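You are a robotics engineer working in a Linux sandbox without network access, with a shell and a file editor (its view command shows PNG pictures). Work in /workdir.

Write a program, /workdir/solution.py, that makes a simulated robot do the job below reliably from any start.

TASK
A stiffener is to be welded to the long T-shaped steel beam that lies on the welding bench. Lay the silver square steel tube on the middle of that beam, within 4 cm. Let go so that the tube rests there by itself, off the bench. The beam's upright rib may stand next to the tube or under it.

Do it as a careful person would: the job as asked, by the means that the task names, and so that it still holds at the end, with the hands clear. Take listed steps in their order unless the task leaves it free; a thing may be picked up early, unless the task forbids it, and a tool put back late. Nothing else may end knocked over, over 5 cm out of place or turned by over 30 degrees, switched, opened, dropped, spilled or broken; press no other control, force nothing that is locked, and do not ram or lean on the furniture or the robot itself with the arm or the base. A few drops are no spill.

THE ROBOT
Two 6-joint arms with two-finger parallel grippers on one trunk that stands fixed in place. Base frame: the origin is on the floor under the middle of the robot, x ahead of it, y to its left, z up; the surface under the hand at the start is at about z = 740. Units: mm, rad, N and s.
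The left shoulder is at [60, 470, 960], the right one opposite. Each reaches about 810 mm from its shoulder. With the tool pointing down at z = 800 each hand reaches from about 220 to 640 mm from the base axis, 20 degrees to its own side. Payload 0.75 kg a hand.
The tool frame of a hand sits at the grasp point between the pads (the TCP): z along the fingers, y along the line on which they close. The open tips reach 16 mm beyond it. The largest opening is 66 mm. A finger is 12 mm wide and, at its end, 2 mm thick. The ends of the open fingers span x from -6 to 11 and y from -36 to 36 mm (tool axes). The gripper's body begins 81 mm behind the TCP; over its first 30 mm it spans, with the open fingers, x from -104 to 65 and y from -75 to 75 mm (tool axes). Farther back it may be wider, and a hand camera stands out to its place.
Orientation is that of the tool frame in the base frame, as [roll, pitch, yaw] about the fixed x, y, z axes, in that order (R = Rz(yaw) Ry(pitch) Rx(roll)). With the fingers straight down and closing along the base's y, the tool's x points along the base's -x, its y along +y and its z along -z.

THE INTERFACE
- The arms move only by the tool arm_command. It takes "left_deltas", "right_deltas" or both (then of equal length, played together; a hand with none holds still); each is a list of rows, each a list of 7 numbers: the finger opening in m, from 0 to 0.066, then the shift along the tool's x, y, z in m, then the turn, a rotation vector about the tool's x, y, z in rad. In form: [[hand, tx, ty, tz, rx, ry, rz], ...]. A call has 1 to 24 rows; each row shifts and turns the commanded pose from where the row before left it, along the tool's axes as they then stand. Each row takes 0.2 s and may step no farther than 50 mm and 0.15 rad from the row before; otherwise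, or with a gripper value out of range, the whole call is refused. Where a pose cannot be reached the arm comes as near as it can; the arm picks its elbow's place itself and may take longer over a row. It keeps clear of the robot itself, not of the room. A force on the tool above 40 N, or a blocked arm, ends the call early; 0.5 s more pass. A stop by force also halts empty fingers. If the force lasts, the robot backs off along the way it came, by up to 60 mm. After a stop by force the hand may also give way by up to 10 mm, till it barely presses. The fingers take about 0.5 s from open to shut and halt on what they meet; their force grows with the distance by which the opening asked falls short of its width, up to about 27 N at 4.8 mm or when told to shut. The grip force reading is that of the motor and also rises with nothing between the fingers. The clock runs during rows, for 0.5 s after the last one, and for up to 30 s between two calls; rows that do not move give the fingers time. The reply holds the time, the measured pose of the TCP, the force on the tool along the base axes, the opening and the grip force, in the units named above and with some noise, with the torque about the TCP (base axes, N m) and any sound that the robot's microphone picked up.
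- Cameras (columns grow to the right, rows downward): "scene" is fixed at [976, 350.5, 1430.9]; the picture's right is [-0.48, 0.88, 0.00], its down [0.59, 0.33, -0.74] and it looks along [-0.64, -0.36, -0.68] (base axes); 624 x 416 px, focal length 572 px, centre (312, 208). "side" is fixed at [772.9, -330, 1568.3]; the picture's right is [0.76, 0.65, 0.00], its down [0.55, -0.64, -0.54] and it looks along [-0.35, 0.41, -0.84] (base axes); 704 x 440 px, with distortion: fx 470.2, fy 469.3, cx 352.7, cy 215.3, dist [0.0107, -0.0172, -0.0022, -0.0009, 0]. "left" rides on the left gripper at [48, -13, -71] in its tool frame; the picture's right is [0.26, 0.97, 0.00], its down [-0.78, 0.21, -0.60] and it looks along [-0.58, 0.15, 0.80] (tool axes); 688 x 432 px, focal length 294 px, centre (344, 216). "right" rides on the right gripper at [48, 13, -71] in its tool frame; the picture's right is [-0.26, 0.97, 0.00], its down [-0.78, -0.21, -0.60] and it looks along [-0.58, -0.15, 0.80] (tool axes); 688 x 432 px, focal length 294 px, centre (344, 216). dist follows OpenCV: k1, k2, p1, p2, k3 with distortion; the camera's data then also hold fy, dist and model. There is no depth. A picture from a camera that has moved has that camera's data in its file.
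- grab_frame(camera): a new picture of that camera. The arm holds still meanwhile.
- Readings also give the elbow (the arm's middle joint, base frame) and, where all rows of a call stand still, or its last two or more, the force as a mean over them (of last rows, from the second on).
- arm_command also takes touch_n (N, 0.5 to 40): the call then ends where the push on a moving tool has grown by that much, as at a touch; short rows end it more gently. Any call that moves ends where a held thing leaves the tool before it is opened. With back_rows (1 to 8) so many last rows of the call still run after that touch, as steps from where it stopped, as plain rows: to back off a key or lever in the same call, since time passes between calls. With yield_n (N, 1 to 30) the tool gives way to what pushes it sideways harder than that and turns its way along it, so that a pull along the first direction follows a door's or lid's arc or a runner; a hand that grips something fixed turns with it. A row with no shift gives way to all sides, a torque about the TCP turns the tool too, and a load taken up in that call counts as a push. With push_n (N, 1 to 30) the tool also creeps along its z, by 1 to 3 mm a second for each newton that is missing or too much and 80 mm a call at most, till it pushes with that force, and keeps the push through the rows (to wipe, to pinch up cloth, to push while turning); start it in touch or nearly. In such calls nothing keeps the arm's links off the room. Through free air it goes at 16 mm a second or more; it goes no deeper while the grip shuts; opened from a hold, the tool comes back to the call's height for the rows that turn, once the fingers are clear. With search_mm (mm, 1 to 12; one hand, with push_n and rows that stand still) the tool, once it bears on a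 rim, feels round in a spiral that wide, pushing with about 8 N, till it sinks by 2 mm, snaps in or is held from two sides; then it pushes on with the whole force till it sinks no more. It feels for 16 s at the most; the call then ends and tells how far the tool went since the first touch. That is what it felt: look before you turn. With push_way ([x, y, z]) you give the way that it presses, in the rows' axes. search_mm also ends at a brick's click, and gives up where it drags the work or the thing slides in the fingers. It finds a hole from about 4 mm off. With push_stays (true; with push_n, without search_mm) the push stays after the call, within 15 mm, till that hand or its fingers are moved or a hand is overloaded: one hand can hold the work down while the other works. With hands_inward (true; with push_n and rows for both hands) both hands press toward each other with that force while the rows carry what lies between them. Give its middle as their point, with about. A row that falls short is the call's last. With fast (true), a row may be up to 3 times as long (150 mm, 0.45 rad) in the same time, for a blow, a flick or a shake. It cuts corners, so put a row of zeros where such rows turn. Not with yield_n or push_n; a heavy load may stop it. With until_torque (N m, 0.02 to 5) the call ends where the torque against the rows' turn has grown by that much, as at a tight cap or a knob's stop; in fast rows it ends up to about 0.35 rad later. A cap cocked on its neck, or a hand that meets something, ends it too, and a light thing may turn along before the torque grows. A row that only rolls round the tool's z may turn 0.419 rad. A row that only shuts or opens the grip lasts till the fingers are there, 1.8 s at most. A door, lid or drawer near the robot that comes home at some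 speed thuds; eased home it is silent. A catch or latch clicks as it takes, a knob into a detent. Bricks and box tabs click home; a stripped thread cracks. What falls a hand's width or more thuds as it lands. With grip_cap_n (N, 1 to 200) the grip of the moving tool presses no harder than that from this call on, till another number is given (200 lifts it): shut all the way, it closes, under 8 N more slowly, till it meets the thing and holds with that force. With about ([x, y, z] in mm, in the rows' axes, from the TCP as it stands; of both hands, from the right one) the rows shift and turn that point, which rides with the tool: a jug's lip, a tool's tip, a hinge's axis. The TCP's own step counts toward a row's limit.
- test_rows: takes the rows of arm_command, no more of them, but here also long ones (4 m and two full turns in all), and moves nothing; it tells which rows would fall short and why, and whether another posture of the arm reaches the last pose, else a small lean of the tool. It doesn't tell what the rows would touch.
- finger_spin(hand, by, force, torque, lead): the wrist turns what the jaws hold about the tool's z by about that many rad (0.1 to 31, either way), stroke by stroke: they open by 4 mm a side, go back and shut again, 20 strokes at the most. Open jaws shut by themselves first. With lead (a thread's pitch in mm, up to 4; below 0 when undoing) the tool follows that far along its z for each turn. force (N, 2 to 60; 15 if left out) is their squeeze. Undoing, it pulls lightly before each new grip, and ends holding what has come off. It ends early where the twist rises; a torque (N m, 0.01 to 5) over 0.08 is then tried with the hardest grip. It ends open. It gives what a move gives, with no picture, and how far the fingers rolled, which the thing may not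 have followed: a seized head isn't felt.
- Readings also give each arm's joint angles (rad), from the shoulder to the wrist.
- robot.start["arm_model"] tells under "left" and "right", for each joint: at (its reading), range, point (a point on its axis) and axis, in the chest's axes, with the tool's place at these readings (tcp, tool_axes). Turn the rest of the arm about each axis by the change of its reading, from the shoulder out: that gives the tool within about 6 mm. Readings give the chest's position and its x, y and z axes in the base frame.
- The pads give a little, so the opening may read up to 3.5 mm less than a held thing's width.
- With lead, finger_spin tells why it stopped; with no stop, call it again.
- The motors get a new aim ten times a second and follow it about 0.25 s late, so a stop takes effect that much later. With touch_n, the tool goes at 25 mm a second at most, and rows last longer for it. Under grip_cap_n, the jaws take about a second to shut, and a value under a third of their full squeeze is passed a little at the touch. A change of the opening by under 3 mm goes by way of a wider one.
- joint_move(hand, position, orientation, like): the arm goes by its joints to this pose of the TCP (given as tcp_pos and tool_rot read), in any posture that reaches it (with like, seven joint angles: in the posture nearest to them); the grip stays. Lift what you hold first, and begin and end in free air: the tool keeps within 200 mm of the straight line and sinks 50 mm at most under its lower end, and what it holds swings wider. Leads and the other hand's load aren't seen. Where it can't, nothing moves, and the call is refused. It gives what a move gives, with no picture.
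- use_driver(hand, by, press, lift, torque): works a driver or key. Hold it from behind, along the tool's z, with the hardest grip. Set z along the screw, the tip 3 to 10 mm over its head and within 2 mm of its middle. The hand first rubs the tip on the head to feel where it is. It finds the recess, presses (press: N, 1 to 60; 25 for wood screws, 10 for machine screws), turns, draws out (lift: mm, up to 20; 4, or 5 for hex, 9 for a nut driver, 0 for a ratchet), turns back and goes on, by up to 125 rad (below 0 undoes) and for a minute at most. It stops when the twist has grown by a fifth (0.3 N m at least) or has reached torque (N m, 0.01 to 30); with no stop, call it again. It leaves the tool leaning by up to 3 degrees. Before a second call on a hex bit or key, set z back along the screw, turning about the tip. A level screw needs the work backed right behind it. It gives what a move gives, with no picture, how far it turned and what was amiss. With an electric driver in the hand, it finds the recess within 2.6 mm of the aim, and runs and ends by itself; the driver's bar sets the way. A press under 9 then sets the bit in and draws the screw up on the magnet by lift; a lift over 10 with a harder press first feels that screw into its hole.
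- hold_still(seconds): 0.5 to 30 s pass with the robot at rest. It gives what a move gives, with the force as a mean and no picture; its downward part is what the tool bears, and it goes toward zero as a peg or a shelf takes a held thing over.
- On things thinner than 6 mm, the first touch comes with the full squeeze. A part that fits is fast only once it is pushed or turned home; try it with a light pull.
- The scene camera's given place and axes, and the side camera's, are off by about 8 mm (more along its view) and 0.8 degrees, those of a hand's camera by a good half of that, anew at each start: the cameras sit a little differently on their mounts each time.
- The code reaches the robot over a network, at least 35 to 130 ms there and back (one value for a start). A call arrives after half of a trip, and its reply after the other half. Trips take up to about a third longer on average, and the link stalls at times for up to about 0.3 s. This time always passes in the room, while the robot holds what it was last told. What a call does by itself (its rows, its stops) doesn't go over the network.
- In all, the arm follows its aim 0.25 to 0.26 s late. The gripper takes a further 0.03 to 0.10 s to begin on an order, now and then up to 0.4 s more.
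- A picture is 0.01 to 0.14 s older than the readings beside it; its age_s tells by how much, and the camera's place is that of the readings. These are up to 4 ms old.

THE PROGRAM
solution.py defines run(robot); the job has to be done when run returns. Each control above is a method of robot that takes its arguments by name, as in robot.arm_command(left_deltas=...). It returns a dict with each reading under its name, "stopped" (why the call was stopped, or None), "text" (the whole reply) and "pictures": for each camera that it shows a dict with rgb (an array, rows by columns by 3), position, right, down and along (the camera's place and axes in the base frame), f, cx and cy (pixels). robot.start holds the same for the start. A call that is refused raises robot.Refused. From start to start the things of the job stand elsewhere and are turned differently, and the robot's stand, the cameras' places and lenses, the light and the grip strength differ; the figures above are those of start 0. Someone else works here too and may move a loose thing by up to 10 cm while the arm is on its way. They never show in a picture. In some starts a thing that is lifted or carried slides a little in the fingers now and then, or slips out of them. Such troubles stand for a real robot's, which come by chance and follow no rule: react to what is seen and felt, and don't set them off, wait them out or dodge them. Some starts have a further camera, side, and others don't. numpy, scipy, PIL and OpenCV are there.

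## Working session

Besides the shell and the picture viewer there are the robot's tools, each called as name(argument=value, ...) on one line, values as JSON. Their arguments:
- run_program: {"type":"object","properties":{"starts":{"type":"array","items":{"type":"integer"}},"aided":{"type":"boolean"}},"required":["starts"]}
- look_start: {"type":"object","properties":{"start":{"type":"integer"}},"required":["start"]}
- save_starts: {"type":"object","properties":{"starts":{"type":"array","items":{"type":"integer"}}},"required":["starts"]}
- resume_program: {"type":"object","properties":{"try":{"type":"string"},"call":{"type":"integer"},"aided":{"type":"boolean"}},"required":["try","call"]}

Start 0 reads:
time: 0.0
left_tcp_pos: [355.5, 220.9, 1043.9]
left_tool_rot: [3.135, -0.009, 3.141]
left_ft_force: [0.0, -0.9, 0.8]
left_wrist_torque: [-0.03, -0.01, 0.01]
left_gripper_width: 65.8
left_finger_force: 0.1
left_joint angles: [0.7, 0.098, 0.0, 1.503, 0.002, 1.552, 0.698]
left_elbow: [127.6, 412.9, 1254.3]
right_tcp_pos: [344.2, -82.9, 1018.5]
right_tool_rot: [-3.133, -0.007, -3.14]
right_ft_force: [-0.4, -0.3, 0.6]
right_wrist_torque: [0.01, -0.05, 0.0]
right_gripper_width: 66.0
right_finger_force: 0.0
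right_joint angles: [0.937, 0.445, 0.0, 1.082, 0.002, 1.627, 0.935]
right_elbow: [167.6, -322.9, 1205.6]
chest position: [-0.0, 0.0, 959.9]
chest axes: [[1.0, -0.0002, 0.0], [0.0002, 1.0, 0.0], [0.0, 0.0, 1.0]]
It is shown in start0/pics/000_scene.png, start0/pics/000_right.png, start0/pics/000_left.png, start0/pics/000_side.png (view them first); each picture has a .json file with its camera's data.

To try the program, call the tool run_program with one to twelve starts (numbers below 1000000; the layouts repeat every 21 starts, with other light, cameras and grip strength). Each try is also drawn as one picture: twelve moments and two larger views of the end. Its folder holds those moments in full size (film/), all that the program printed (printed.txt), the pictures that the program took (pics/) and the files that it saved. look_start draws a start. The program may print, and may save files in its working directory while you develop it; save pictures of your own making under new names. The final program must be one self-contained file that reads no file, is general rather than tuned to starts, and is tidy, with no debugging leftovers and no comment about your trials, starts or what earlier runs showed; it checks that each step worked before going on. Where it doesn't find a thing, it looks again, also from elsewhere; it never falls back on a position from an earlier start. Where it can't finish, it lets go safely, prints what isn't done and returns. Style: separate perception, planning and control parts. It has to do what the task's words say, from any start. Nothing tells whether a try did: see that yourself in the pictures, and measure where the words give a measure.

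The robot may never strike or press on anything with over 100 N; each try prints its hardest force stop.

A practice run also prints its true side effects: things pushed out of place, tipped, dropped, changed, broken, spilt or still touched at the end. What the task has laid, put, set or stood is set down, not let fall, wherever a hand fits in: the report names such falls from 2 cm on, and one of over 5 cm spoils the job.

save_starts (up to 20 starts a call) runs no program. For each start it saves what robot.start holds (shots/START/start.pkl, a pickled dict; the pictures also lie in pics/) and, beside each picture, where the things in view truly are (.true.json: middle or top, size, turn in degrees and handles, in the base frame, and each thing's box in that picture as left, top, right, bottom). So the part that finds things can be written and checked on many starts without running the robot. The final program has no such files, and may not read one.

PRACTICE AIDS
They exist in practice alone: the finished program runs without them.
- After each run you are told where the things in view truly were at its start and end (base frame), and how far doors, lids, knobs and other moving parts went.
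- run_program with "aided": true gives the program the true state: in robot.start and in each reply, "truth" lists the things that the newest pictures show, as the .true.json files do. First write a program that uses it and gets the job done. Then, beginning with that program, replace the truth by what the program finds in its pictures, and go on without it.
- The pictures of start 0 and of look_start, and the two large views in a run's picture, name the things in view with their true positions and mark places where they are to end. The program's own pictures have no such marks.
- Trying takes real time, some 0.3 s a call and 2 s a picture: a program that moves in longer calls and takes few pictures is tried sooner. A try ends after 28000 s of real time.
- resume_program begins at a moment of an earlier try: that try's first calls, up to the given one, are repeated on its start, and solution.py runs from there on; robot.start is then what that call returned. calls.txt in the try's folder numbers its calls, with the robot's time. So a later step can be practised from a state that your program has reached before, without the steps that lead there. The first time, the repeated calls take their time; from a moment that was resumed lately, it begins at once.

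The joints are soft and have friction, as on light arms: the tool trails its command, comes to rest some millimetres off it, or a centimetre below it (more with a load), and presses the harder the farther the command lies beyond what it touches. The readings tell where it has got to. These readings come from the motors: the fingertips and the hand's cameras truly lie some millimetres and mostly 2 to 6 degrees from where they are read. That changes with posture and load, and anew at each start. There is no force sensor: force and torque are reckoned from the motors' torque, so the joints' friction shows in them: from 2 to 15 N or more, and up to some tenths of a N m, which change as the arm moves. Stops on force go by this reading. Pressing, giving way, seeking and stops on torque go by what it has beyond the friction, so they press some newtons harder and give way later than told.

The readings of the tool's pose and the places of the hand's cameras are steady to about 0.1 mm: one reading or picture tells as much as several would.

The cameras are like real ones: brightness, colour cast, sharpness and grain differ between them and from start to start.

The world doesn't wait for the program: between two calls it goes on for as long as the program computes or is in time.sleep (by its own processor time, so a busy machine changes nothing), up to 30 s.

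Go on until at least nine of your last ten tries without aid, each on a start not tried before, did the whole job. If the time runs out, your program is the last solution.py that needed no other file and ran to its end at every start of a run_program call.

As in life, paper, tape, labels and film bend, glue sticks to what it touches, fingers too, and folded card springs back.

```bash
cd /workdir; ls -laR . | head -50; cat start0/pics/*.json; nproc; python -V
```

```text
.:
total 16
drwxr-xr-x  4 agent agent 4096 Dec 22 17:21 .
drwxr-xr-x 22 root  root  4096 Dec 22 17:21 ..
drwxr-xr-x  2 agent agent 4096 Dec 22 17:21 pics
drwxr-xr-x  3 agent agent 4096 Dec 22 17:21 start0

./pics:
total 8
drwxr-xr-x 2 agent agent 4096 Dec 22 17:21 .
drwxr-xr-x 4 agent agent 4096 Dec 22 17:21 ..

./start0:
total 12
drwxr-xr-x 3 agent agent 4096 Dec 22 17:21 .
drwxr-xr-x 4 agent agent 4096 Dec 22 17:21 ..
drwxr-xr-x 2 agent agent 4096 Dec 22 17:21 pics

./start0/pics:
total 1504
drwxr-xr-x 2 agent agent   4096 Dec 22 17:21 .
drwxr-xr-x 3 agent agent   4096 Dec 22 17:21 ..
-rw-r--r-- 1 agent agent    195 Jan  1  1970 000_left.json
-rw-r--r-- 1 agent agent 340890 Jan  1  1970 000_left.png
-rw-r--r-- 1 agent agent    196 Jan  1  1970 000_right.json
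-rw-r--r-- 1 agent agent 383398 Jan  1  1970 000_right.png
-rw-r--r-- 1 agent agent    195 Jan  1  1970 000_scene.json
-rw-r--r-- 1 agent agent 358587 Jan  1  1970 000_scene.png
-rw-r--r-- 1 agent agent    275 Jan  1  1970 000_side.json
-rw-r--r-- 1 agent agent 422935 Jan  1  1970 000_side.png
{"position": [308.1, 208.1, 1115.6], "right": [-0.2562, 0.9666, 0.0092], "down": [0.7814, 0.2015, 0.5906], "along": [0.569, 0.1585, -0.8069], "f": 293.5, "cx": 344.0, "cy": 216.0, "age_s": 0.108}{"position": [296.9, -70.5, 1089.4], "right": [0.2542, 0.9671, -0.0112], "down": [0.7814, -0.1985, 0.5916], "along": [0.57, -0.1591, -0.8061], "f": 293.5, "cx": 344.0, "cy": 216.0, "age_s": 0.091}{"position": [976.0, 350.5, 1430.9], "right": [-0.4836, 0.8753, 0.0], "down": [0.5918, 0.327, -0.7367], "along": [-0.6449, -0.3563, -0.6762], "f": 571.5, "cx": 312.0, "cy": 208.0, "age_s": 0.093}{"position": [772.9, -330.0, 1568.3], "right": [0.7587, 0.6515, 0.0], "down": [0.5475, -0.6375, -0.542], "along": [-0.3531, 0.4112, -0.8404], "f": 470.2, "cx": 352.7, "cy": 215.3, "fy": 469.3, "dist": [0.0107, -0.0172, -0.0022, -0.0009, 0], "model": "radial", "age_s": 0.106}2
Python 3.13.15
```

View /workdir/start0/pics/000_scene.png

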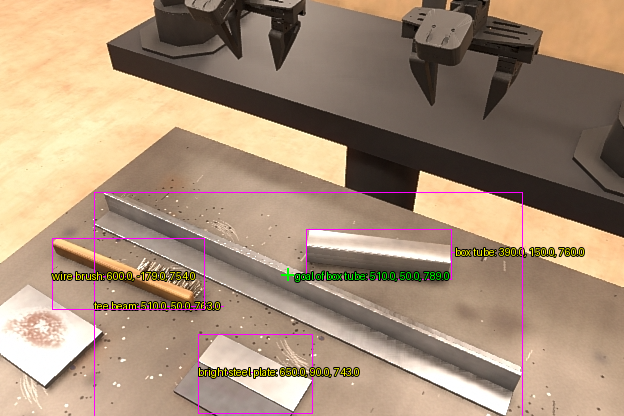

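View /workdir/start0/pics/000_right.png

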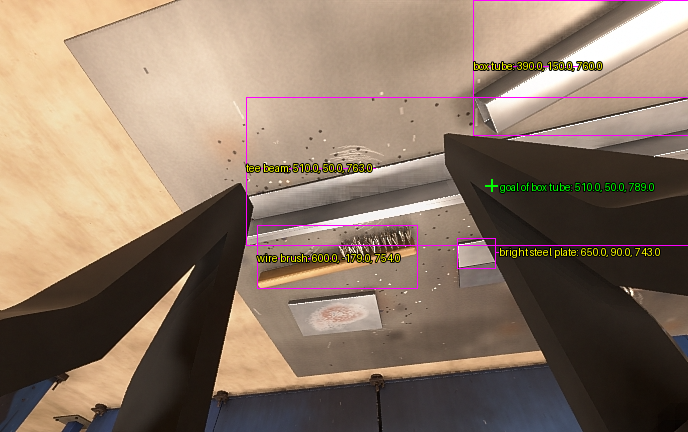

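View /workdir/start0/pics/000_left.png

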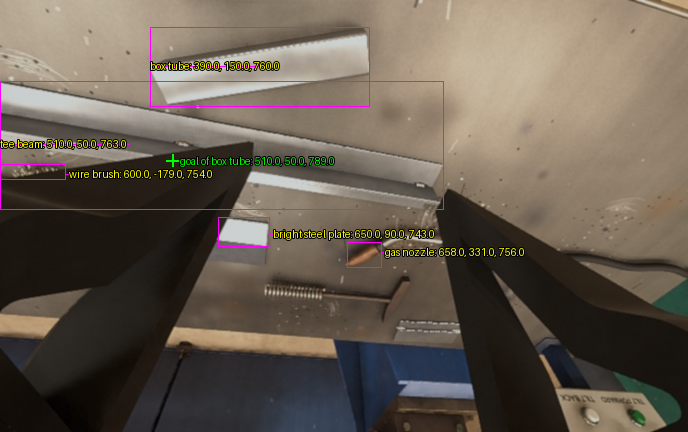

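View /workdir/start0/pics/000_side.png

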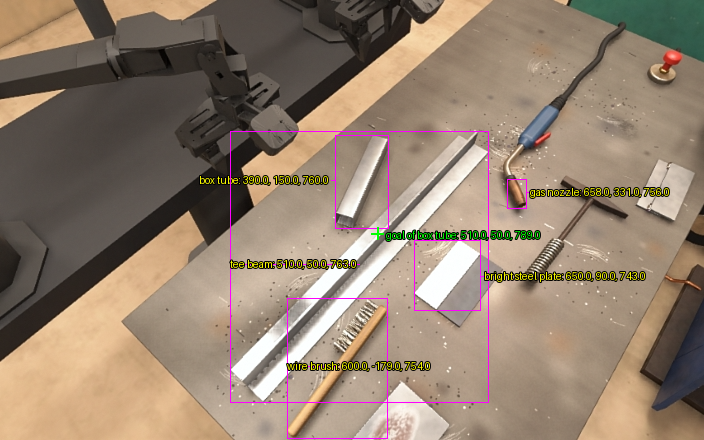

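save_starts(starts=[0,1,2,3,4,5,6,7,8,9,10,11,12,13,14,15,16,17,18,19])

```text
shots/0: start.pkl, pics/000_scene.true.json, pics/000_right.true.json, pics/000_left.true.json, pics/000_side.true.json
shots/1: start.pkl, pics/000_scene.true.json, pics/000_right.true.json, pics/000_left.true.json, pics/000_side.true.json
shots/2: start.pkl, pics/000_scene.true.json, pics/000_right.true.json, pics/000_left.true.json, pics/000_side.true.json
shots/3: start.pkl, pics/000_scene.true.json, pics/000_right.true.json, pics/000_left.true.json, pics/000_side.true.json
shots/4: start.pkl, pics/000_scene.true.json, pics/000_right.true.json, pics/000_left.true.json, pics/000_side.true.json
shots/5: start.pkl, pics/000_scene.true.json, pics/000_right.true.json, pics/000_left.true.json, pics/000_side.true.json
shots/6: start.pkl, pics/000_scene.true.json, pics/000_right.true.json, pics/000_left.true.json, pics/000_side.true.json
shots/7: start.pkl, pics/000_scene.true.json, pics/000_right.true.json, pics/000_left.true.json, pics/000_side.true.json
shots/8: start.pkl, pics/000_scene.true.json, pics/000_right.true.json, pics/000_left.true.json, pics/000_side.true.json
shots/9: start.pkl, pics/000_scene.true.json, pics/000_right.true.json, pics/000_left.true.json, pics/000_side.true.json
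shots/10: start.pkl, pics/000_scene.true.json, pics/000_right.true.json, pics/000_left.true.json, pics/000_side.true.json
shots/11: start.pkl, pics/000_scene.true.json, pics/000_right.true.json, pics/000_left.true.json, pics/000_side.true.json
shots/12: start.pkl, pics/000_scene.true.json, pics/000_right.true.json, pics/000_left.true.json, pics/000_side.true.json
shots/13: start.pkl, pics/000_scene.true.json, pics/000_right.true.json, pics/000_left.true.json, pics/000_side.true.json
shots/14: start.pkl, pics/000_scene.true.json, pics/000_right.true.json, pics/000_left.true.json, pics/000_side.true.json
shots/15: start.pkl, pics/000_scene.true.json, pics/000_right.true.json, pics/000_left.true.json, pics/000_side.true.json
shots/16: start.pkl, pics/000_scene.true.json, pics/000_right.true.json, pics/000_left.true.json, pics/000_side.true.json
shots/17: start.pkl, pics/000_scene.true.json, pics/000_right.true.json, pics/000_left.true.json, pics/000_side.true.json
shots/18: start.pkl, pics/000_scene.true.json, pics/000_right.true.json, pics/000_left.true.json, pics/000_side.true.json
shots/19: start.pkl, pics/000_scene.true.json, pics/000_right.true.json, pics/000_left.true.json, pics/000_side.true.json
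```

```bash
cd /workdir; cat shots/0/pics/000_scene.true.json; echo; cat shots/0/pics/000_left.true.json; echo; python -c "
import pickle,pprint
s=pickle.load(open('shots/0/start.pkl','rb'))
for k,v in s.items():
    if k=='pictures':
        for c,p in v.items(): print(c,{a:(b.shape if a=='rgb' else b) for a,b in p.items()})
    else: print(k,v)
"; pip list 2>/dev/null; ls shots/*/pics | head -40; which gcc g++ cc; free -g
```

```text
{"time_s": 0.0, "things": [{"name": "box tube", "centre": [390.0, 150.0, 760.0], "size": [220.0, 40.0, 40.0], "yaw": -70.0, "tilt": 0, "foot_top_z": [740.0, 780.0], "box": [306, 229, 451, 279]}, {"name": "tee beam", "centre": [510.0, 50.0, 763.0], "size": [700.0, 80.0, 46.0], "yaw": -90.0, "tilt": 0, "foot_top_z": [740.0, 786.0], "box": [94, 192, 522, 416]}, {"name": "wire brush", "centre": [600.0, -179.0, 754.0], "size": [260.0, 28.0, 40.0], "yaw": 94.0, "tilt": 90, "foot_top_z": [740.0, 768.0], "box": [52, 238, 204, 309]}, {"name": "gas nozzle", "centre": [658.0, 331.0, 756.0], "size": [21.0, 20.0, 60.0], "yaw": 50.0, "tilt": 90, "foot_top_z": [746.0, 766.0]}, {"name": "bright steel plate", "centre": [650.0, 90.0, 743.0], "size": [150.0, 50.0, 6.0], "yaw": -90.0, "tilt": 0, "foot_top_z": [740.0, 746.0], "box": [198, 334, 312, 413]}]}
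{"time_s": 0.0, "things": [{"name": "box tube", "centre": [390.0, 150.0, 760.0], "size": [220.0, 40.0, 40.0], "yaw": -70.0, "tilt": 0, "foot_top_z": [740.0, 780.0], "box": [150, 27, 369, 106]}, {"name": "tee beam", "centre": [510.0, 50.0, 763.0], "size": [700.0, 80.0, 46.0], "yaw": -90.0, "tilt": 0, "foot_top_z": [740.0, 786.0], "box": [0, 81, 443, 209]}, {"name": "wire brush", "centre": [600.0, -179.0, 754.0], "size": [260.0, 28.0, 40.0], "yaw": 94.0, "tilt": 90, "foot_top_z": [740.0, 768.0], "box": [0, 164, 65, 179]}, {"name": "gas nozzle", "centre": [658.0, 331.0, 756.0], "size": [21.0, 20.0, 60.0], "yaw": 50.0, "tilt": 90, "foot_top_z": [746.0, 766.0], "box": [347, 242, 381, 267]}, {"name": "bright steel plate", "centre": [650.0, 90.0, 743.0], "size": [150.0, 50.0, 6.0], "yaw": -90.0, "tilt": 0, "foot_top_z": [740.0, 746.0], "box": [218, 217, 269, 246]}]}
stopped None
text time: 0.0
left_tcp_pos: [355.5, 220.9, 1043.9]
left_tool_rot: [3.135, -0.009, 3.141]
left_ft_force: [0.0, -0.9, 0.8]
left_wrist_torque: [-0.03, -0.01, 0.01]
left_gripper_width: 65.8
left_finger_force: 0.1
left_joint angles: [0.7, 0.098, 0.0, 1.503, 0.002, 1.552, 0.698]
left_elbow: [127.6, 412.9, 1254.3]
right_tcp_pos: [344.2, -82.9, 1018.5]
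right_tool_rot: [-3.133, -0.007, -3.14]
right_ft_force: [-0.4, -0.3, 0.6]
right_wrist_torque: [0.01, -0.05, 0.0]
right_gripper_width: 66.0
right_finger_force: 0.0
right_joint angles: [0.937, 0.445, 0.0, 1.082, 0.002, 1.627, 0.935]
right_elbow: [167.6, -322.9, 1205.6]
chest position: [-0.0, 0.0, 959.9]
chest axes: [[1.0, -0.0002, 0.0], [0.0002, 1.0, 0.0], [0.0, 0.0, 1.0]]
time 0.0
left_tcp_pos [355.5, 220.9, 1043.9]
left_tool_rot [3.135, -0.009, 3.141]
left_ft_force [0.0, -0.9, 0.8]
left_wrist_torque [-0.03, -0.01, 0.01]
left_gripper_width 65.8
left_finger_force 0.1
left_joint angles [0.7, 0.098, 0.0, 1.503, 0.002, 1.552, 0.698]
left_elbow [127.6, 412.9, 1254.3]
right_tcp_pos [344.2, -82.9, 1018.5]
right_tool_rot [-3.133, -0.007, -3.14]
right_ft_force [-0.4, -0.3, 0.6]
right_wrist_torque [0.01, -0.05, 0.0]
right_gripper_width 66.0
right_finger_force 0.0
right_joint angles [0.937, 0.445, 0.0, 1.082, 0.002, 1.627, 0.935]
right_elbow [167.6, -322.9, 1205.6]
chest position [-0.0, 0.0, 959.9]
chest axes [[1.0, -0.0002, 0.0], [0.0002, 1.0, 0.0], [0.0, 0.0, 1.0]]
scene {'position': array([ 976. ,  350.5, 1430.9]), 'right': array([-0.4836,  0.8753,  0.    ]), 'down': array([ 0.5918,  0.327 , -0.7367]), 'along': array([-0.6449, -0.3563, -0.6762]), 'f': 571.5, 'cx': 312.0, 'cy': 208.0, 'age_s': 0.093, 'rgb': (416, 624, 3)}
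right {'position': array([ 296.9,  -70.5, 1089.4]), 'right': array([ 0.2542,  0.9671, -0.0112]), 'down': array([ 0.7814, -0.1985,  0.5916]), 'along': array([ 0.57  , -0.1591, -0.8061]), 'f': 293.5, 'cx': 344.0, 'cy': 216.0, 'age_s': 0.091, 'rgb': (432, 688, 3)}
left {'position': array([ 308.1,  208.1, 1115.6]), 'right': array([-0.2562,  0.9666,  0.0092]), 'down': array([0.7814, 0.2015, 0.5906]), 'along': array([ 0.569 ,  0.1585, -0.8069]), 'f': 293.5, 'cx': 344.0, 'cy': 216.0, 'age_s': 0.108, 'rgb': (432, 688, 3)}
side {'position': array([ 772.9, -330. , 1568.3]), 'right': array([0.7587, 0.6515, 0.    ]), 'down': array([ 0.5475, -0.6375, -0.542 ]), 'along': array([-0.3531,  0.4112, -0.8404]), 'f': 470.2, 'cx': 352.7, 'cy': 215.3, 'fy': 469.3, 'dist': array([ 0.0107, -0.0172, -0.0022, -0.0009,  0.    ]), 'model': 'radial', 'age_s': 0.106, 'rgb': (440, 704, 3)}
arm_model {'left': {'at': [0.70005, 0.09844, 0.0, 1.50273, 0.00105, 1.5516, 0.69883], 'range': [[-3.05433, 3.05433], [-1.81514, 1.22173], [0.0, 0.0], [0.03491, 3.10669], [-3.05433, 3.05433], [-1.8326, 2.19911], [-3.05433, 3.05433]], 'point': [[60.0, 470.0, -48.0], [60.0, 470.0, 0.0], [60.0, 470.0, 0.0], [127.9, 412.8, 292.7], [280.8, 284.0, 286.6], [357.2, 219.6, 283.6], [356.3, 220.3, 178.8]], 'axis': [[0.0, 0.0, -1.0], [0.6442, 0.7648, 0.0], [0.0, 0.0, 0.0], [0.6442, 0.7648, 0.0], [-0.7645, 0.6439, 0.0304], [0.6442, 0.7649, -0.0011], [0.0093, -0.0063, 0.9999]], 'slides': [False, False, False, False, False, False, False], 'tcp': [355.5, 220.9, 83.9], 'tool_axes': [[-1.0, 0.0004, 0.0085], [0.0004, 1.0, 0.0063], [-0.0085, 0.0063, -0.9999]]}, 'right': {'at': [0.93707, 0.44576, 0.0, 1.08141, 0.00105, 1.62717, 0.9348], 'range': [[-3.05433, 3.05433], [-1.81514, 1.22173], [0.0, 0.0], [0.03491, 3.10669], [-3.05433, 3.05433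], [-1.8326, 2.19911], [-3.05433, 3.05433]], 'point': [[60.0, -470.0, -48.1], [60.0, -470.0, 0.0], [60.0, -470.0, 0.0], [168.4, -322.5, 245.0], [286.7, -161.5, 253.8], [345.9, -81.0, 258.1], [345.0, -82.0, 153.4]], 'axis': [[0.0, 0.0, 1.0], [-0.8058, 0.5922, 0.0], [0.0, 0.0, 0.0], [-0.8058, 0.5922, 0.0], [0.5916, 0.805, 0.0437], [-0.8058, 0.5922, 0.0011], [-0.0084, -0.0096, -0.9999]], 'slides': [False, False, False, False, False, False, False], 'tcp': [344.3, -82.9, 58.4], 'tool_axes': [[-1.0, -0.0014, 0.0076], [-0.0014, 1.0, -0.0095], [-0.0076, -0.0096, -0.9999]]}}
shots/0/pics:
000_left.json
000_left.png
000_left.true.json
000_right.json
000_right.png
000_right.true.json
000_scene.json
000_scene.png
000_scene.true.json
000_side.json
000_side.png
000_side.true.json

shots/1/pics:
000_left.json
000_left.png
000_left.true.json
000_right.json
000_right.png
000_right.true.json
000_scene.json
000_scene.png
000_scene.true.json
000_side.json
000_side.png
000_side.true.json

shots/10/pics:
000_left.json
000_left.png
000_left.true.json
000_right.json
000_right.png
000_right.true.json
000_scene.json
000_scene.png
000_scene.true.json
000_side.json
000_side.png
               total        used        free      shared  buff/cache   available
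Mem:               3           0           3           0           0           3
Swap:              0           0           0which: no gcc in (/usr/local/sbin:/usr/local/bin:/usr/sbin:/usr/bin:/sbin:/bin)
which: no g++ in (/usr/local/sbin:/usr/local/bin:/usr/sbin:/usr/bin:/sbin:/bin)
which: no cc in (/usr/local/sbin:/usr/local/bin:/usr/sbin:/usr/bin:/sbin:/bin)
```

save_starts(starts=[20,21,22,23,24,25,26,27,28,29,30,31,32,33,34,35,36,37,38,39])

```text
shots/20: start.pkl, pics/000_scene.true.json, pics/000_right.true.json, pics/000_left.true.json, pics/000_side.true.json
shots/21: start.pkl, pics/000_scene.true.json, pics/000_right.true.json, pics/000_left.true.json, pics/000_side.true.json
shots/22: start.pkl, pics/000_scene.true.json, pics/000_right.true.json, pics/000_left.true.json, pics/000_side.true.json
shots/23: start.pkl, pics/000_scene.true.json, pics/000_right.true.json, pics/000_left.true.json, pics/000_side.true.json
shots/24: start.pkl, pics/000_scene.true.json, pics/000_right.true.json, pics/000_left.true.json, pics/000_side.true.json
shots/25: start.pkl, pics/000_scene.true.json, pics/000_right.true.json, pics/000_left.true.json, pics/000_side.true.json
shots/26: start.pkl, pics/000_scene.true.json, pics/000_right.true.json, pics/000_left.true.json, pics/000_side.true.json
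shots/27: start.pkl, pics/000_scene.true.json, pics/000_right.true.json, pics/000_left.true.json, pics/000_side.true.json
shots/28: start.pkl, pics/000_scene.true.json, pics/000_right.true.json, pics/000_left.true.json, pics/000_side.true.json
shots/29: start.pkl, pics/000_scene.true.json, pics/000_right.true.json, pics/000_left.true.json, pics/000_side.true.json
shots/30: start.pkl, pics/000_scene.true.json, pics/000_right.true.json, pics/000_left.true.json, pics/000_side.true.json
shots/31: start.pkl, pics/000_scene.true.json, pics/000_right.true.json, pics/000_left.true.json, pics/000_side.true.json
shots/32: start.pkl, pics/000_scene.true.json, pics/000_right.true.json, pics/000_left.true.json, pics/000_side.true.json
shots/33: start.pkl, pics/000_scene.true.json, pics/000_right.true.json, pics/000_left.true.json, pics/000_side.true.json
shots/34: start.pkl, pics/000_scene.true.json, pics/000_right.true.json, pics/000_left.true.json, pics/000_side.true.json
shots/35: start.pkl, pics/000_scene.true.json, pics/000_right.true.json, pics/000_left.true.json, pics/000_side.true.json
shots/36: start.pkl, pics/000_scene.true.json, pics/000_right.true.json, pics/000_left.true.json, pics/000_side.true.json
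shots/37: start.pkl, pics/000_scene.true.json, pics/000_right.true.json, pics/000_left.true.json, pics/000_side.true.json
shots/38: start.pkl, pics/000_scene.true.json, pics/000_right.true.json, pics/000_left.true.json, pics/000_side.true.json
shots/39: start.pkl, pics/000_scene.true.json, pics/000_right.true.json, pics/000_left.true.json, pics/000_side.true.json
```

```bash
cd /workdir; cat > lib.py <<'E'
import pickle,json,glob,numpy as np,cv2
def load(n):
    s=pickle.load(open(f'shots/{n}/start.pkl','rb'))
    T={}
    for f in glob.glob(f'shots/{n}/pics/*.true.json'):
        for t in json.load(open(f))['things']: T[t['name']]=t
    return s,T
E
python -c "
from lib import *
for n in range(40):
    s,T=load(n)
    a=T['box tube'];b=T['tee beam']
    print(n,a['centre'],a['size'],a['yaw'],a['tilt'],'|',b['centre'],b['size'],b['yaw'],b['foot_top_z'],list(s['pictures']),s['left_tcp_pos'],s['right_tcp_pos'],s['chest position'],s['pictures']['scene']['position'], s['arm_model']['left']['point'][1])
"
python -c "
from lib import *
for k in range(2):
  ims=[]
  for n in range(k*12,k*12+12):
    s,T=load(n); im=cv2.resize(s['pictures']['scene']['rgb'][...,::-1].copy(),(624,416)); cv2.putText(im,str(n),(5,25),0,0.8,(0,255,0),2); ims.append(im)
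  cv2.imwrite(f'/tmp/m{k}.png',np.vstack([np.hstack(ims[i*3:i*3+3]) for i in range(4)]))
"
```

```text
0 [390.0, 150.0, 760.0] [220.0, 40.0, 40.0] -70.0 0 | [510.0, 50.0, 763.0] [700.0, 80.0, 46.0] -90.0 [740.0, 786.0] ['scene', 'right', 'left', 'side'] [355.5, 220.9, 1043.9] [344.2, -82.9, 1018.5] [-0.0, 0.0, 959.9] [ 976.   350.5 1430.9] [60.0, 470.0, 0.0]
1 [290.0, 100.0, 760.0] [220.0, 40.0, 40.0] -70.0 0 | [410.0, 0.0, 763.0] [700.0, 80.0, 46.0] -90.0 [740.0, 786.0] ['scene', 'right', 'left', 'side'] [357.5, 218.8, 1028.5] [395.8, -133.8, 958.8] [0.0, -0.0, 960.0] [ 714.   515.6 1432.5] [60.0, 470.0, 0.0]
2 [340.0, 100.0, 760.0] [220.0, 40.0, 40.0] -70.0 0 | [460.0, 0.0, 763.0] [700.0, 80.0, 46.0] -90.0 [740.0, 786.0] ['scene', 'right', 'left', 'side'] [404.7, 219.5, 1008.2] [277.6, -84.3, 1056.8] [-0.1, 0.2, 960.1] [ 840.8   97.  1583.6] [60.0, 470.0, 0.0]
3 [390.0, 150.0, 760.0] [220.0, 40.0, 40.0] -70.0 0 | [510.0, 50.0, 763.0] [700.0, 80.0, 46.0] -90.0 [740.0, 786.0] ['scene', 'right', 'left', 'side'] [439.6, 301.2, 1033.1] [280.8, -73.2, 1053.2] [-0.1, 0.1, 959.9] [ 985.3  335.  1428.2] [60.0, 470.0, 0.0]
4 [290.0, 100.0, 760.0] [220.0, 40.0, 40.0] -70.0 0 | [410.0, 0.0, 763.0] [700.0, 80.0, 46.0] -90.0 [740.0, 786.0] ['scene', 'right', 'left', 'side'] [348.1, 232.0, 974.1] [281.7, -67.0, 955.5] [-0.0, 0.1, 960.0] [1254.4   56.1 1594.8] [60.0, 470.0, 0.0]
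5 [290.0, 50.0, 760.0] [220.0, 40.0, 40.0] -70.0 0 | [410.0, -50.0, 763.0] [700.0, 80.0, 46.0] -90.0 [740.0, 786.0] ['scene', 'right', 'left', 'side'] [325.0, 139.7, 992.2] [366.5, -201.7, 1028.5] [0.1, 0.1, 959.8] [ 915.5   52.  1456.7] [60.0, 470.0, 0.0]
6 [390.0, 150.0, 760.0] [220.0, 40.0, 40.0] -70.0 0 | [510.0, 50.0, 763.0] [700.0, 80.0, 46.0] -90.0 [740.0, 786.0] ['scene', 'right', 'left', 'side'] [379.0, 301.7, 998.8] [346.6, -70.0, 982.6] [-0.0, 0.2, 959.8] [ 958.6 -390.2 1343.8] [60.0, 470.0, 0.0]
7 [290.0, 100.0, 760.0] [220.0, 40.0, 40.0] -70.0 0 | [410.0, 0.0, 763.0] [700.0, 80.0, 46.0] -90.0 [740.0, 786.0] ['scene', 'right', 'left', 'side'] [312.6, 166.8, 1052.7] [284.5, -59.3, 1043.7] [-0.1, 0.1, 960.0] [ 647.   643.1 1336.5] [60.0, 470.0, 0.0]
8 [290.0, 50.0, 760.0] [220.0, 40.0, 40.0] -70.0 0 | [410.0, -50.0, 763.0] [700.0, 80.0, 46.0] -90.0 [740.0, 786.0] ['scene', 'right', 'left', 'side'] [385.1, 163.0, 951.2] [425.6, -231.0, 952.6] [0.1, -0.1, 959.8] [ -46.7  527.6 1493.6] [60.0, 470.0, 0.0]
9 [390.0, 150.0, 760.0] [220.0, 40.0, 40.0] -70.0 0 | [510.0, 50.0, 763.0] [700.0, 80.0, 46.0] -90.0 [740.0, 786.0] ['scene', 'right', 'left', 'side'] [405.2, 335.9, 1025.1] [348.7, -59.7, 959.5] [0.0, -0.1, 960.0] [ 936.6  278.9 1508.6] [60.0, 470.0, 0.0]
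10 [290.0, 100.0, 760.0] [220.0, 40.0, 40.0] -70.0 0 | [410.0, 0.0, 763.0] [700.0, 80.0, 46.0] -90.0 [740.0, 786.0] ['scene', 'right', 'left', 'side'] [393.7, 264.2, 1038.2] [342.0, -91.0, 1009.8] [-0.2, 0.1, 959.9] [ 752.7  396.1 1497.5] [60.0, 470.0, 0.0]
11 [340.0, 100.0, 760.0] [220.0, 40.0, 40.0] -70.0 0 | [460.0, 0.0, 763.0] [700.0, 80.0, 46.0] -90.0 [740.0, 786.0] ['scene', 'right', 'left', 'side'] [428.7, 242.6, 957.9] [391.4, -146.3, 959.3] [0.1, 0.0, 960.2] [-284.   497.  1325.3] [60.0, 470.0, 0.0]
12 [390.0, 150.0, 760.0] [220.0, 40.0, 40.0] -70.0 0 | [510.0, 50.0, 763.0] [700.0, 80.0, 46.0] -90.0 [740.0, 786.0] ['scene', 'right', 'left', 'side'] [470.2, 364.0, 999.1] [347.4, -65.9, 994.4] [-0.1, -0.0, 960.1] [1035.7  245.6 1404.2] [60.0, 470.0, 0.0]
13 [290.0, 100.0, 760.0] [220.0, 40.0, 40.0] -70.0 0 | [410.0, 0.0, 763.0] [700.0, 80.0, 46.0] -90.0 [740.0, 786.0] ['scene', 'right', 'left', 'side'] [368.6, 196.9, 1016.5] [347.1, -69.0, 975.6] [0.0, 0.1, 959.9] [ 978.4 -215.5 1326.2] [60.0, 470.0, 0.0]
14 [340.0, 100.0, 760.0] [220.0, 40.0, 40.0] -70.0 0 | [460.0, 0.0, 763.0] [700.0, 80.0, 46.0] -90.0 [740.0, 786.0] ['scene', 'right', 'left', 'side'] [353.5, 223.8, 970.8] [343.9, -83.4, 987.1] [-0.1, 0.1, 960.0] [ 958.4 -809.3 1537.9] [60.0, 470.0, 0.0]
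15 [290.0, 100.0, 760.0] [220.0, 40.0, 40.0] -70.0 0 | [410.0, 0.0, 763.0] [700.0, 80.0, 46.0] -90.0 [740.0, 786.0] ['scene', 'right', 'left', 'side'] [399.4, 256.7, 969.9] [335.4, -114.6, 1043.5] [0.0, -0.0, 960.0] [ 636.2 -546.  1465. ] [60.0, 470.0, 0.0]
16 [290.0, 50.0, 760.0] [220.0, 40.0, 40.0] -70.0 0 | [410.0, -50.0, 763.0] [700.0, 80.0, 46.0] -90.0 [740.0, 786.0] ['scene', 'right', 'left', 'side'] [334.0, 117.8, 1019.2] [324.6, -142.3, 1037.8] [0.2, 0.1, 960.0] [1018.2 -251.1 1834.8] [60.0, 470.0, 0.0]
17 [340.0, 100.0, 760.0] [220.0, 40.0, 40.0] -70.0 0 | [460.0, 0.0, 763.0] [700.0, 80.0, 46.0] -90.0 [740.0, 786.0] ['scene', 'right', 'left', 'side'] [393.9, 266.5, 1036.9] [343.2, -86.4, 981.8] [0.0, 0.0, 960.1] [ 819.    47.6 1606.1] [60.0, 470.0, 0.0]
18 [290.0, 50.0, 760.0] [220.0, 40.0, 40.0] -70.0 0 | [410.0, -50.0, 763.0] [700.0, 80.0, 46.0] -90.0 [740.0, 786.0] ['scene', 'right', 'left', 'side'] [333.5, 118.2, 1038.3] [314.8, -163.0, 1061.5] [-0.0, -0.1, 960.0] [ 964.5 -265.1 1349.6] [60.0, 470.0, 0.0]
19 [290.0, 50.0, 760.0] [220.0, 40.0, 40.0] -70.0 0 | [410.0, -50.0, 763.0] [700.0, 80.0, 46.0] -90.0 [740.0, 786.0] ['scene', 'right', 'left', 'side'] [370.1, 194.2, 993.6] [332.0, -122.6, 1013.7] [-0.1, 0.0, 960.1] [ 848.1   79.2 1525.9] [60.0, 470.0, 0.0]
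20 [290.0, 50.0, 760.0] [220.0, 40.0, 40.0] -70.0 0 | [410.0, -50.0, 763.0] [700.0, 80.0, 46.0] -90.0 [740.0, 786.0] ['scene', 'right', 'left', 'side'] [369.6, 196.8, 1036.5] [326.6, -135.2, 1007.0] [0.2, -0.0, 959.9] [ 868.3  202.2 1464. ] [60.0, 470.0, 0.0]
21 [390.0, 150.0, 760.0] [220.0, 40.0, 40.0] -70.0 0 | [510.0, 50.0, 763.0] [700.0, 80.0, 46.0] -90.0 [740.0, 786.0] ['scene', 'right', 'left', 'side'] [364.7, 320.0, 960.2] [340.8, -94.5, 983.0] [-0.1, -0.1, 959.9] [ 871.8  104.2 1603.8] [60.0, 470.0, 0.0]
22 [290.0, 100.0, 760.0] [220.0, 40.0, 40.0] -70.0 0 | [410.0, 0.0, 763.0] [700.0, 80.0, 46.0] -90.0 [740.0, 786.0] ['scene', 'right', 'left', 'side'] [386.4, 246.3, 984.6] [348.4, -60.5, 967.4] [0.2, 0.0, 960.0] [ 907.3  247.7 1418.7] [60.0, 470.0, 0.0]
23 [340.0, 100.0, 760.0] [220.0, 40.0, 40.0] -70.0 0 | [460.0, 0.0, 763.0] [700.0, 80.0, 46.0] -90.0 [740.0, 786.0] ['scene', 'right', 'left', 'side'] [401.3, 254.3, 1052.6] [276.8, -86.4, 1055.3] [-0.1, 0.0, 960.1] [1201.   306.1 1669.7] [60.0, 470.0, 0.0]
24 [390.0, 150.0, 760.0] [220.0, 40.0, 40.0] -70.0 0 | [510.0, 50.0, 763.0] [700.0, 80.0, 46.0] -90.0 [740.0, 786.0] ['scene', 'right', 'left', 'side'] [423.9, 338.0, 1041.3] [283.3, -58.9, 930.5] [0.2, -0.1, 960.0] [ 945.9  -74.  1530.3] [60.0, 470.0, 0.0]
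25 [290.0, 100.0, 760.0] [220.0, 40.0, 40.0] -70.0 0 | [410.0, 0.0, 763.0] [700.0, 80.0, 46.0] -90.0 [740.0, 786.0] ['scene', 'right', 'left', 'side'] [369.4, 196.3, 958.6] [338.2, -101.9, 973.2] [-0.1, -0.0, 960.1] [ 740.3 -553.6 1363.9] [60.0, 470.0, 0.0]
26 [290.0, 50.0, 760.0] [220.0, 40.0, 40.0] -70.0 0 | [410.0, -50.0, 763.0] [700.0, 80.0, 46.0] -90.0 [740.0, 786.0] ['scene', 'right', 'left', 'side'] [389.9, 148.4, 960.2] [336.2, -110.9, 1019.3] [-0.1, -0.0, 960.2] [ 779.3 -456.7 1465.3] [60.0, 470.0, 0.0]
27 [390.0, 150.0, 760.0] [220.0, 40.0, 40.0] -70.0 0 | [510.0, 50.0, 763.0] [700.0, 80.0, 46.0] -90.0 [740.0, 786.0] ['scene', 'right', 'left', 'side'] [448.7, 368.6, 1047.0] [352.1, -36.2, 1026.7] [0.1, 0.0, 960.1] [ 899.7  575.2 1327.3] [60.0, 470.0, 0.0]
28 [290.0, 100.0, 760.0] [220.0, 40.0, 40.0] -70.0 0 | [410.0, 0.0, 763.0] [700.0, 80.0, 46.0] -90.0 [740.0, 786.0] ['scene', 'right', 'left', 'side'] [339.5, 244.4, 1054.6] [336.3, -111.7, 992.9] [0.0, 0.0, 959.9] [ 900.7  -17.2 1484.2] [60.0, 470.0, 0.0]
29 [290.0, 50.0, 760.0] [220.0, 40.0, 40.0] -70.0 0 | [410.0, -50.0, 763.0] [700.0, 80.0, 46.0] -90.0 [740.0, 786.0] ['scene', 'right', 'left', 'side'] [367.1, 201.6, 995.2] [336.6, -109.4, 1026.2] [0.1, -0.1, 959.9] [ 883.4  191.1 1451.4] [60.0, 470.0, 0.0]
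30 [390.0, 150.0, 760.0] [220.0, 40.0, 40.0] -70.0 0 | [510.0, 50.0, 763.0] [700.0, 80.0, 46.0] -90.0 [740.0, 786.0] ['scene', 'right', 'left', 'side'] [377.9, 241.0, 1016.0] [287.9, -37.1, 1050.9] [0.0, 0.1, 960.1] [1294.5   -8.2 1676.2] [60.0, 470.0, 0.0]
31 [290.0, 100.0, 760.0] [220.0, 40.0, 40.0] -70.0 0 | [410.0, 0.0, 763.0] [700.0, 80.0, 46.0] -90.0 [740.0, 786.0] ['scene', 'right', 'left', 'side'] [365.1, 204.5, 1014.1] [285.5, -49.7, 1053.1] [-0.0, 0.1, 959.9] [ 976.8 -129.8 1363.5] [60.0, 470.0, 0.0]
32 [340.0, 100.0, 760.0] [220.0, 40.0, 40.0] -70.0 0 | [460.0, 0.0, 763.0] [700.0, 80.0, 46.0] -90.0 [740.0, 786.0] ['scene', 'right', 'left', 'side'] [412.0, 213.0, 994.6] [396.8, -131.6, 959.1] [-0.2, -0.1, 959.8] [ -96.4  313.  1623.2] [60.0, 470.0, 0.0]
33 [390.0, 150.0, 760.0] [220.0, 40.0, 40.0] -70.0 0 | [510.0, 50.0, 763.0] [700.0, 80.0, 46.0] -90.0 [740.0, 786.0] ['scene', 'right', 'left', 'side'] [415.6, 307.3, 1013.6] [286.4, -45.5, 1053.3] [0.1, 0.0, 960.1] [ 855.1  171.8 1607.6] [60.0, 470.0, 0.0]
34 [290.0, 100.0, 760.0] [220.0, 40.0, 40.0] -70.0 0 | [410.0, 0.0, 763.0] [700.0, 80.0, 46.0] -90.0 [740.0, 786.0] ['scene', 'right', 'left', 'side'] [342.2, 241.0, 1060.2] [284.6, -54.2, 952.9] [-0.2, 0.1, 960.0] [ 778.2 -225.  1562.7] [60.0, 470.0, 0.0]
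35 [340.0, 100.0, 760.0] [220.0, 40.0, 40.0] -70.0 0 | [460.0, 0.0, 763.0] [700.0, 80.0, 46.0] -90.0 [740.0, 786.0] ['scene', 'right', 'left', 'side'] [449.7, 286.9, 995.5] [278.7, -80.0, 1055.4] [-0.1, -0.0, 960.1] [ 948.2  389.4 1333.2] [60.0, 470.0, 0.0]
36 [290.0, 100.0, 760.0] [220.0, 40.0, 40.0] -70.0 0 | [410.0, 0.0, 763.0] [700.0, 80.0, 46.0] -90.0 [740.0, 786.0] ['scene', 'right', 'left', 'side'] [451.7, 303.9, 963.8] [344.8, -82.0, 1015.6] [0.1, 0.2, 960.0] [ 864.4  143.8 1506.7] [60.0, 470.0, 0.0]
37 [290.0, 50.0, 760.0] [220.0, 40.0, 40.0] -70.0 0 | [410.0, -50.0, 763.0] [700.0, 80.0, 46.0] -90.0 [740.0, 786.0] ['scene', 'right', 'left', 'side'] [320.2, 151.3, 1030.7] [327.3, -136.0, 1013.1] [-0.0, 0.1, 960.0] [ 921.1  255.7 1364.8] [60.0, 470.0, 0.0]
38 [340.0, 100.0, 760.0] [220.0, 40.0, 40.0] -70.0 0 | [460.0, 0.0, 763.0] [700.0, 80.0, 46.0] -90.0 [740.0, 786.0] ['scene', 'right', 'left', 'side'] [441.6, 271.4, 996.8] [341.3, -95.0, 971.3] [0.0, -0.0, 960.2] [ 860.4  451.9 1895.2] [60.0, 470.0, 0.0]
39 [290.0, 50.0, 760.0] [220.0, 40.0, 40.0] -70.0 0 | [410.0, -50.0, 763.0] [700.0, 80.0, 46.0] -90.0 [740.0, 786.0] ['scene', 'right', 'left', 'side'] [373.7, 187.0, 965.4] [317.7, -157.4, 1061.4] [-0.0, -0.1, 959.9] [ 955.3  -93.9 1411.7] [60.0, 470.0, 0.0]
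```

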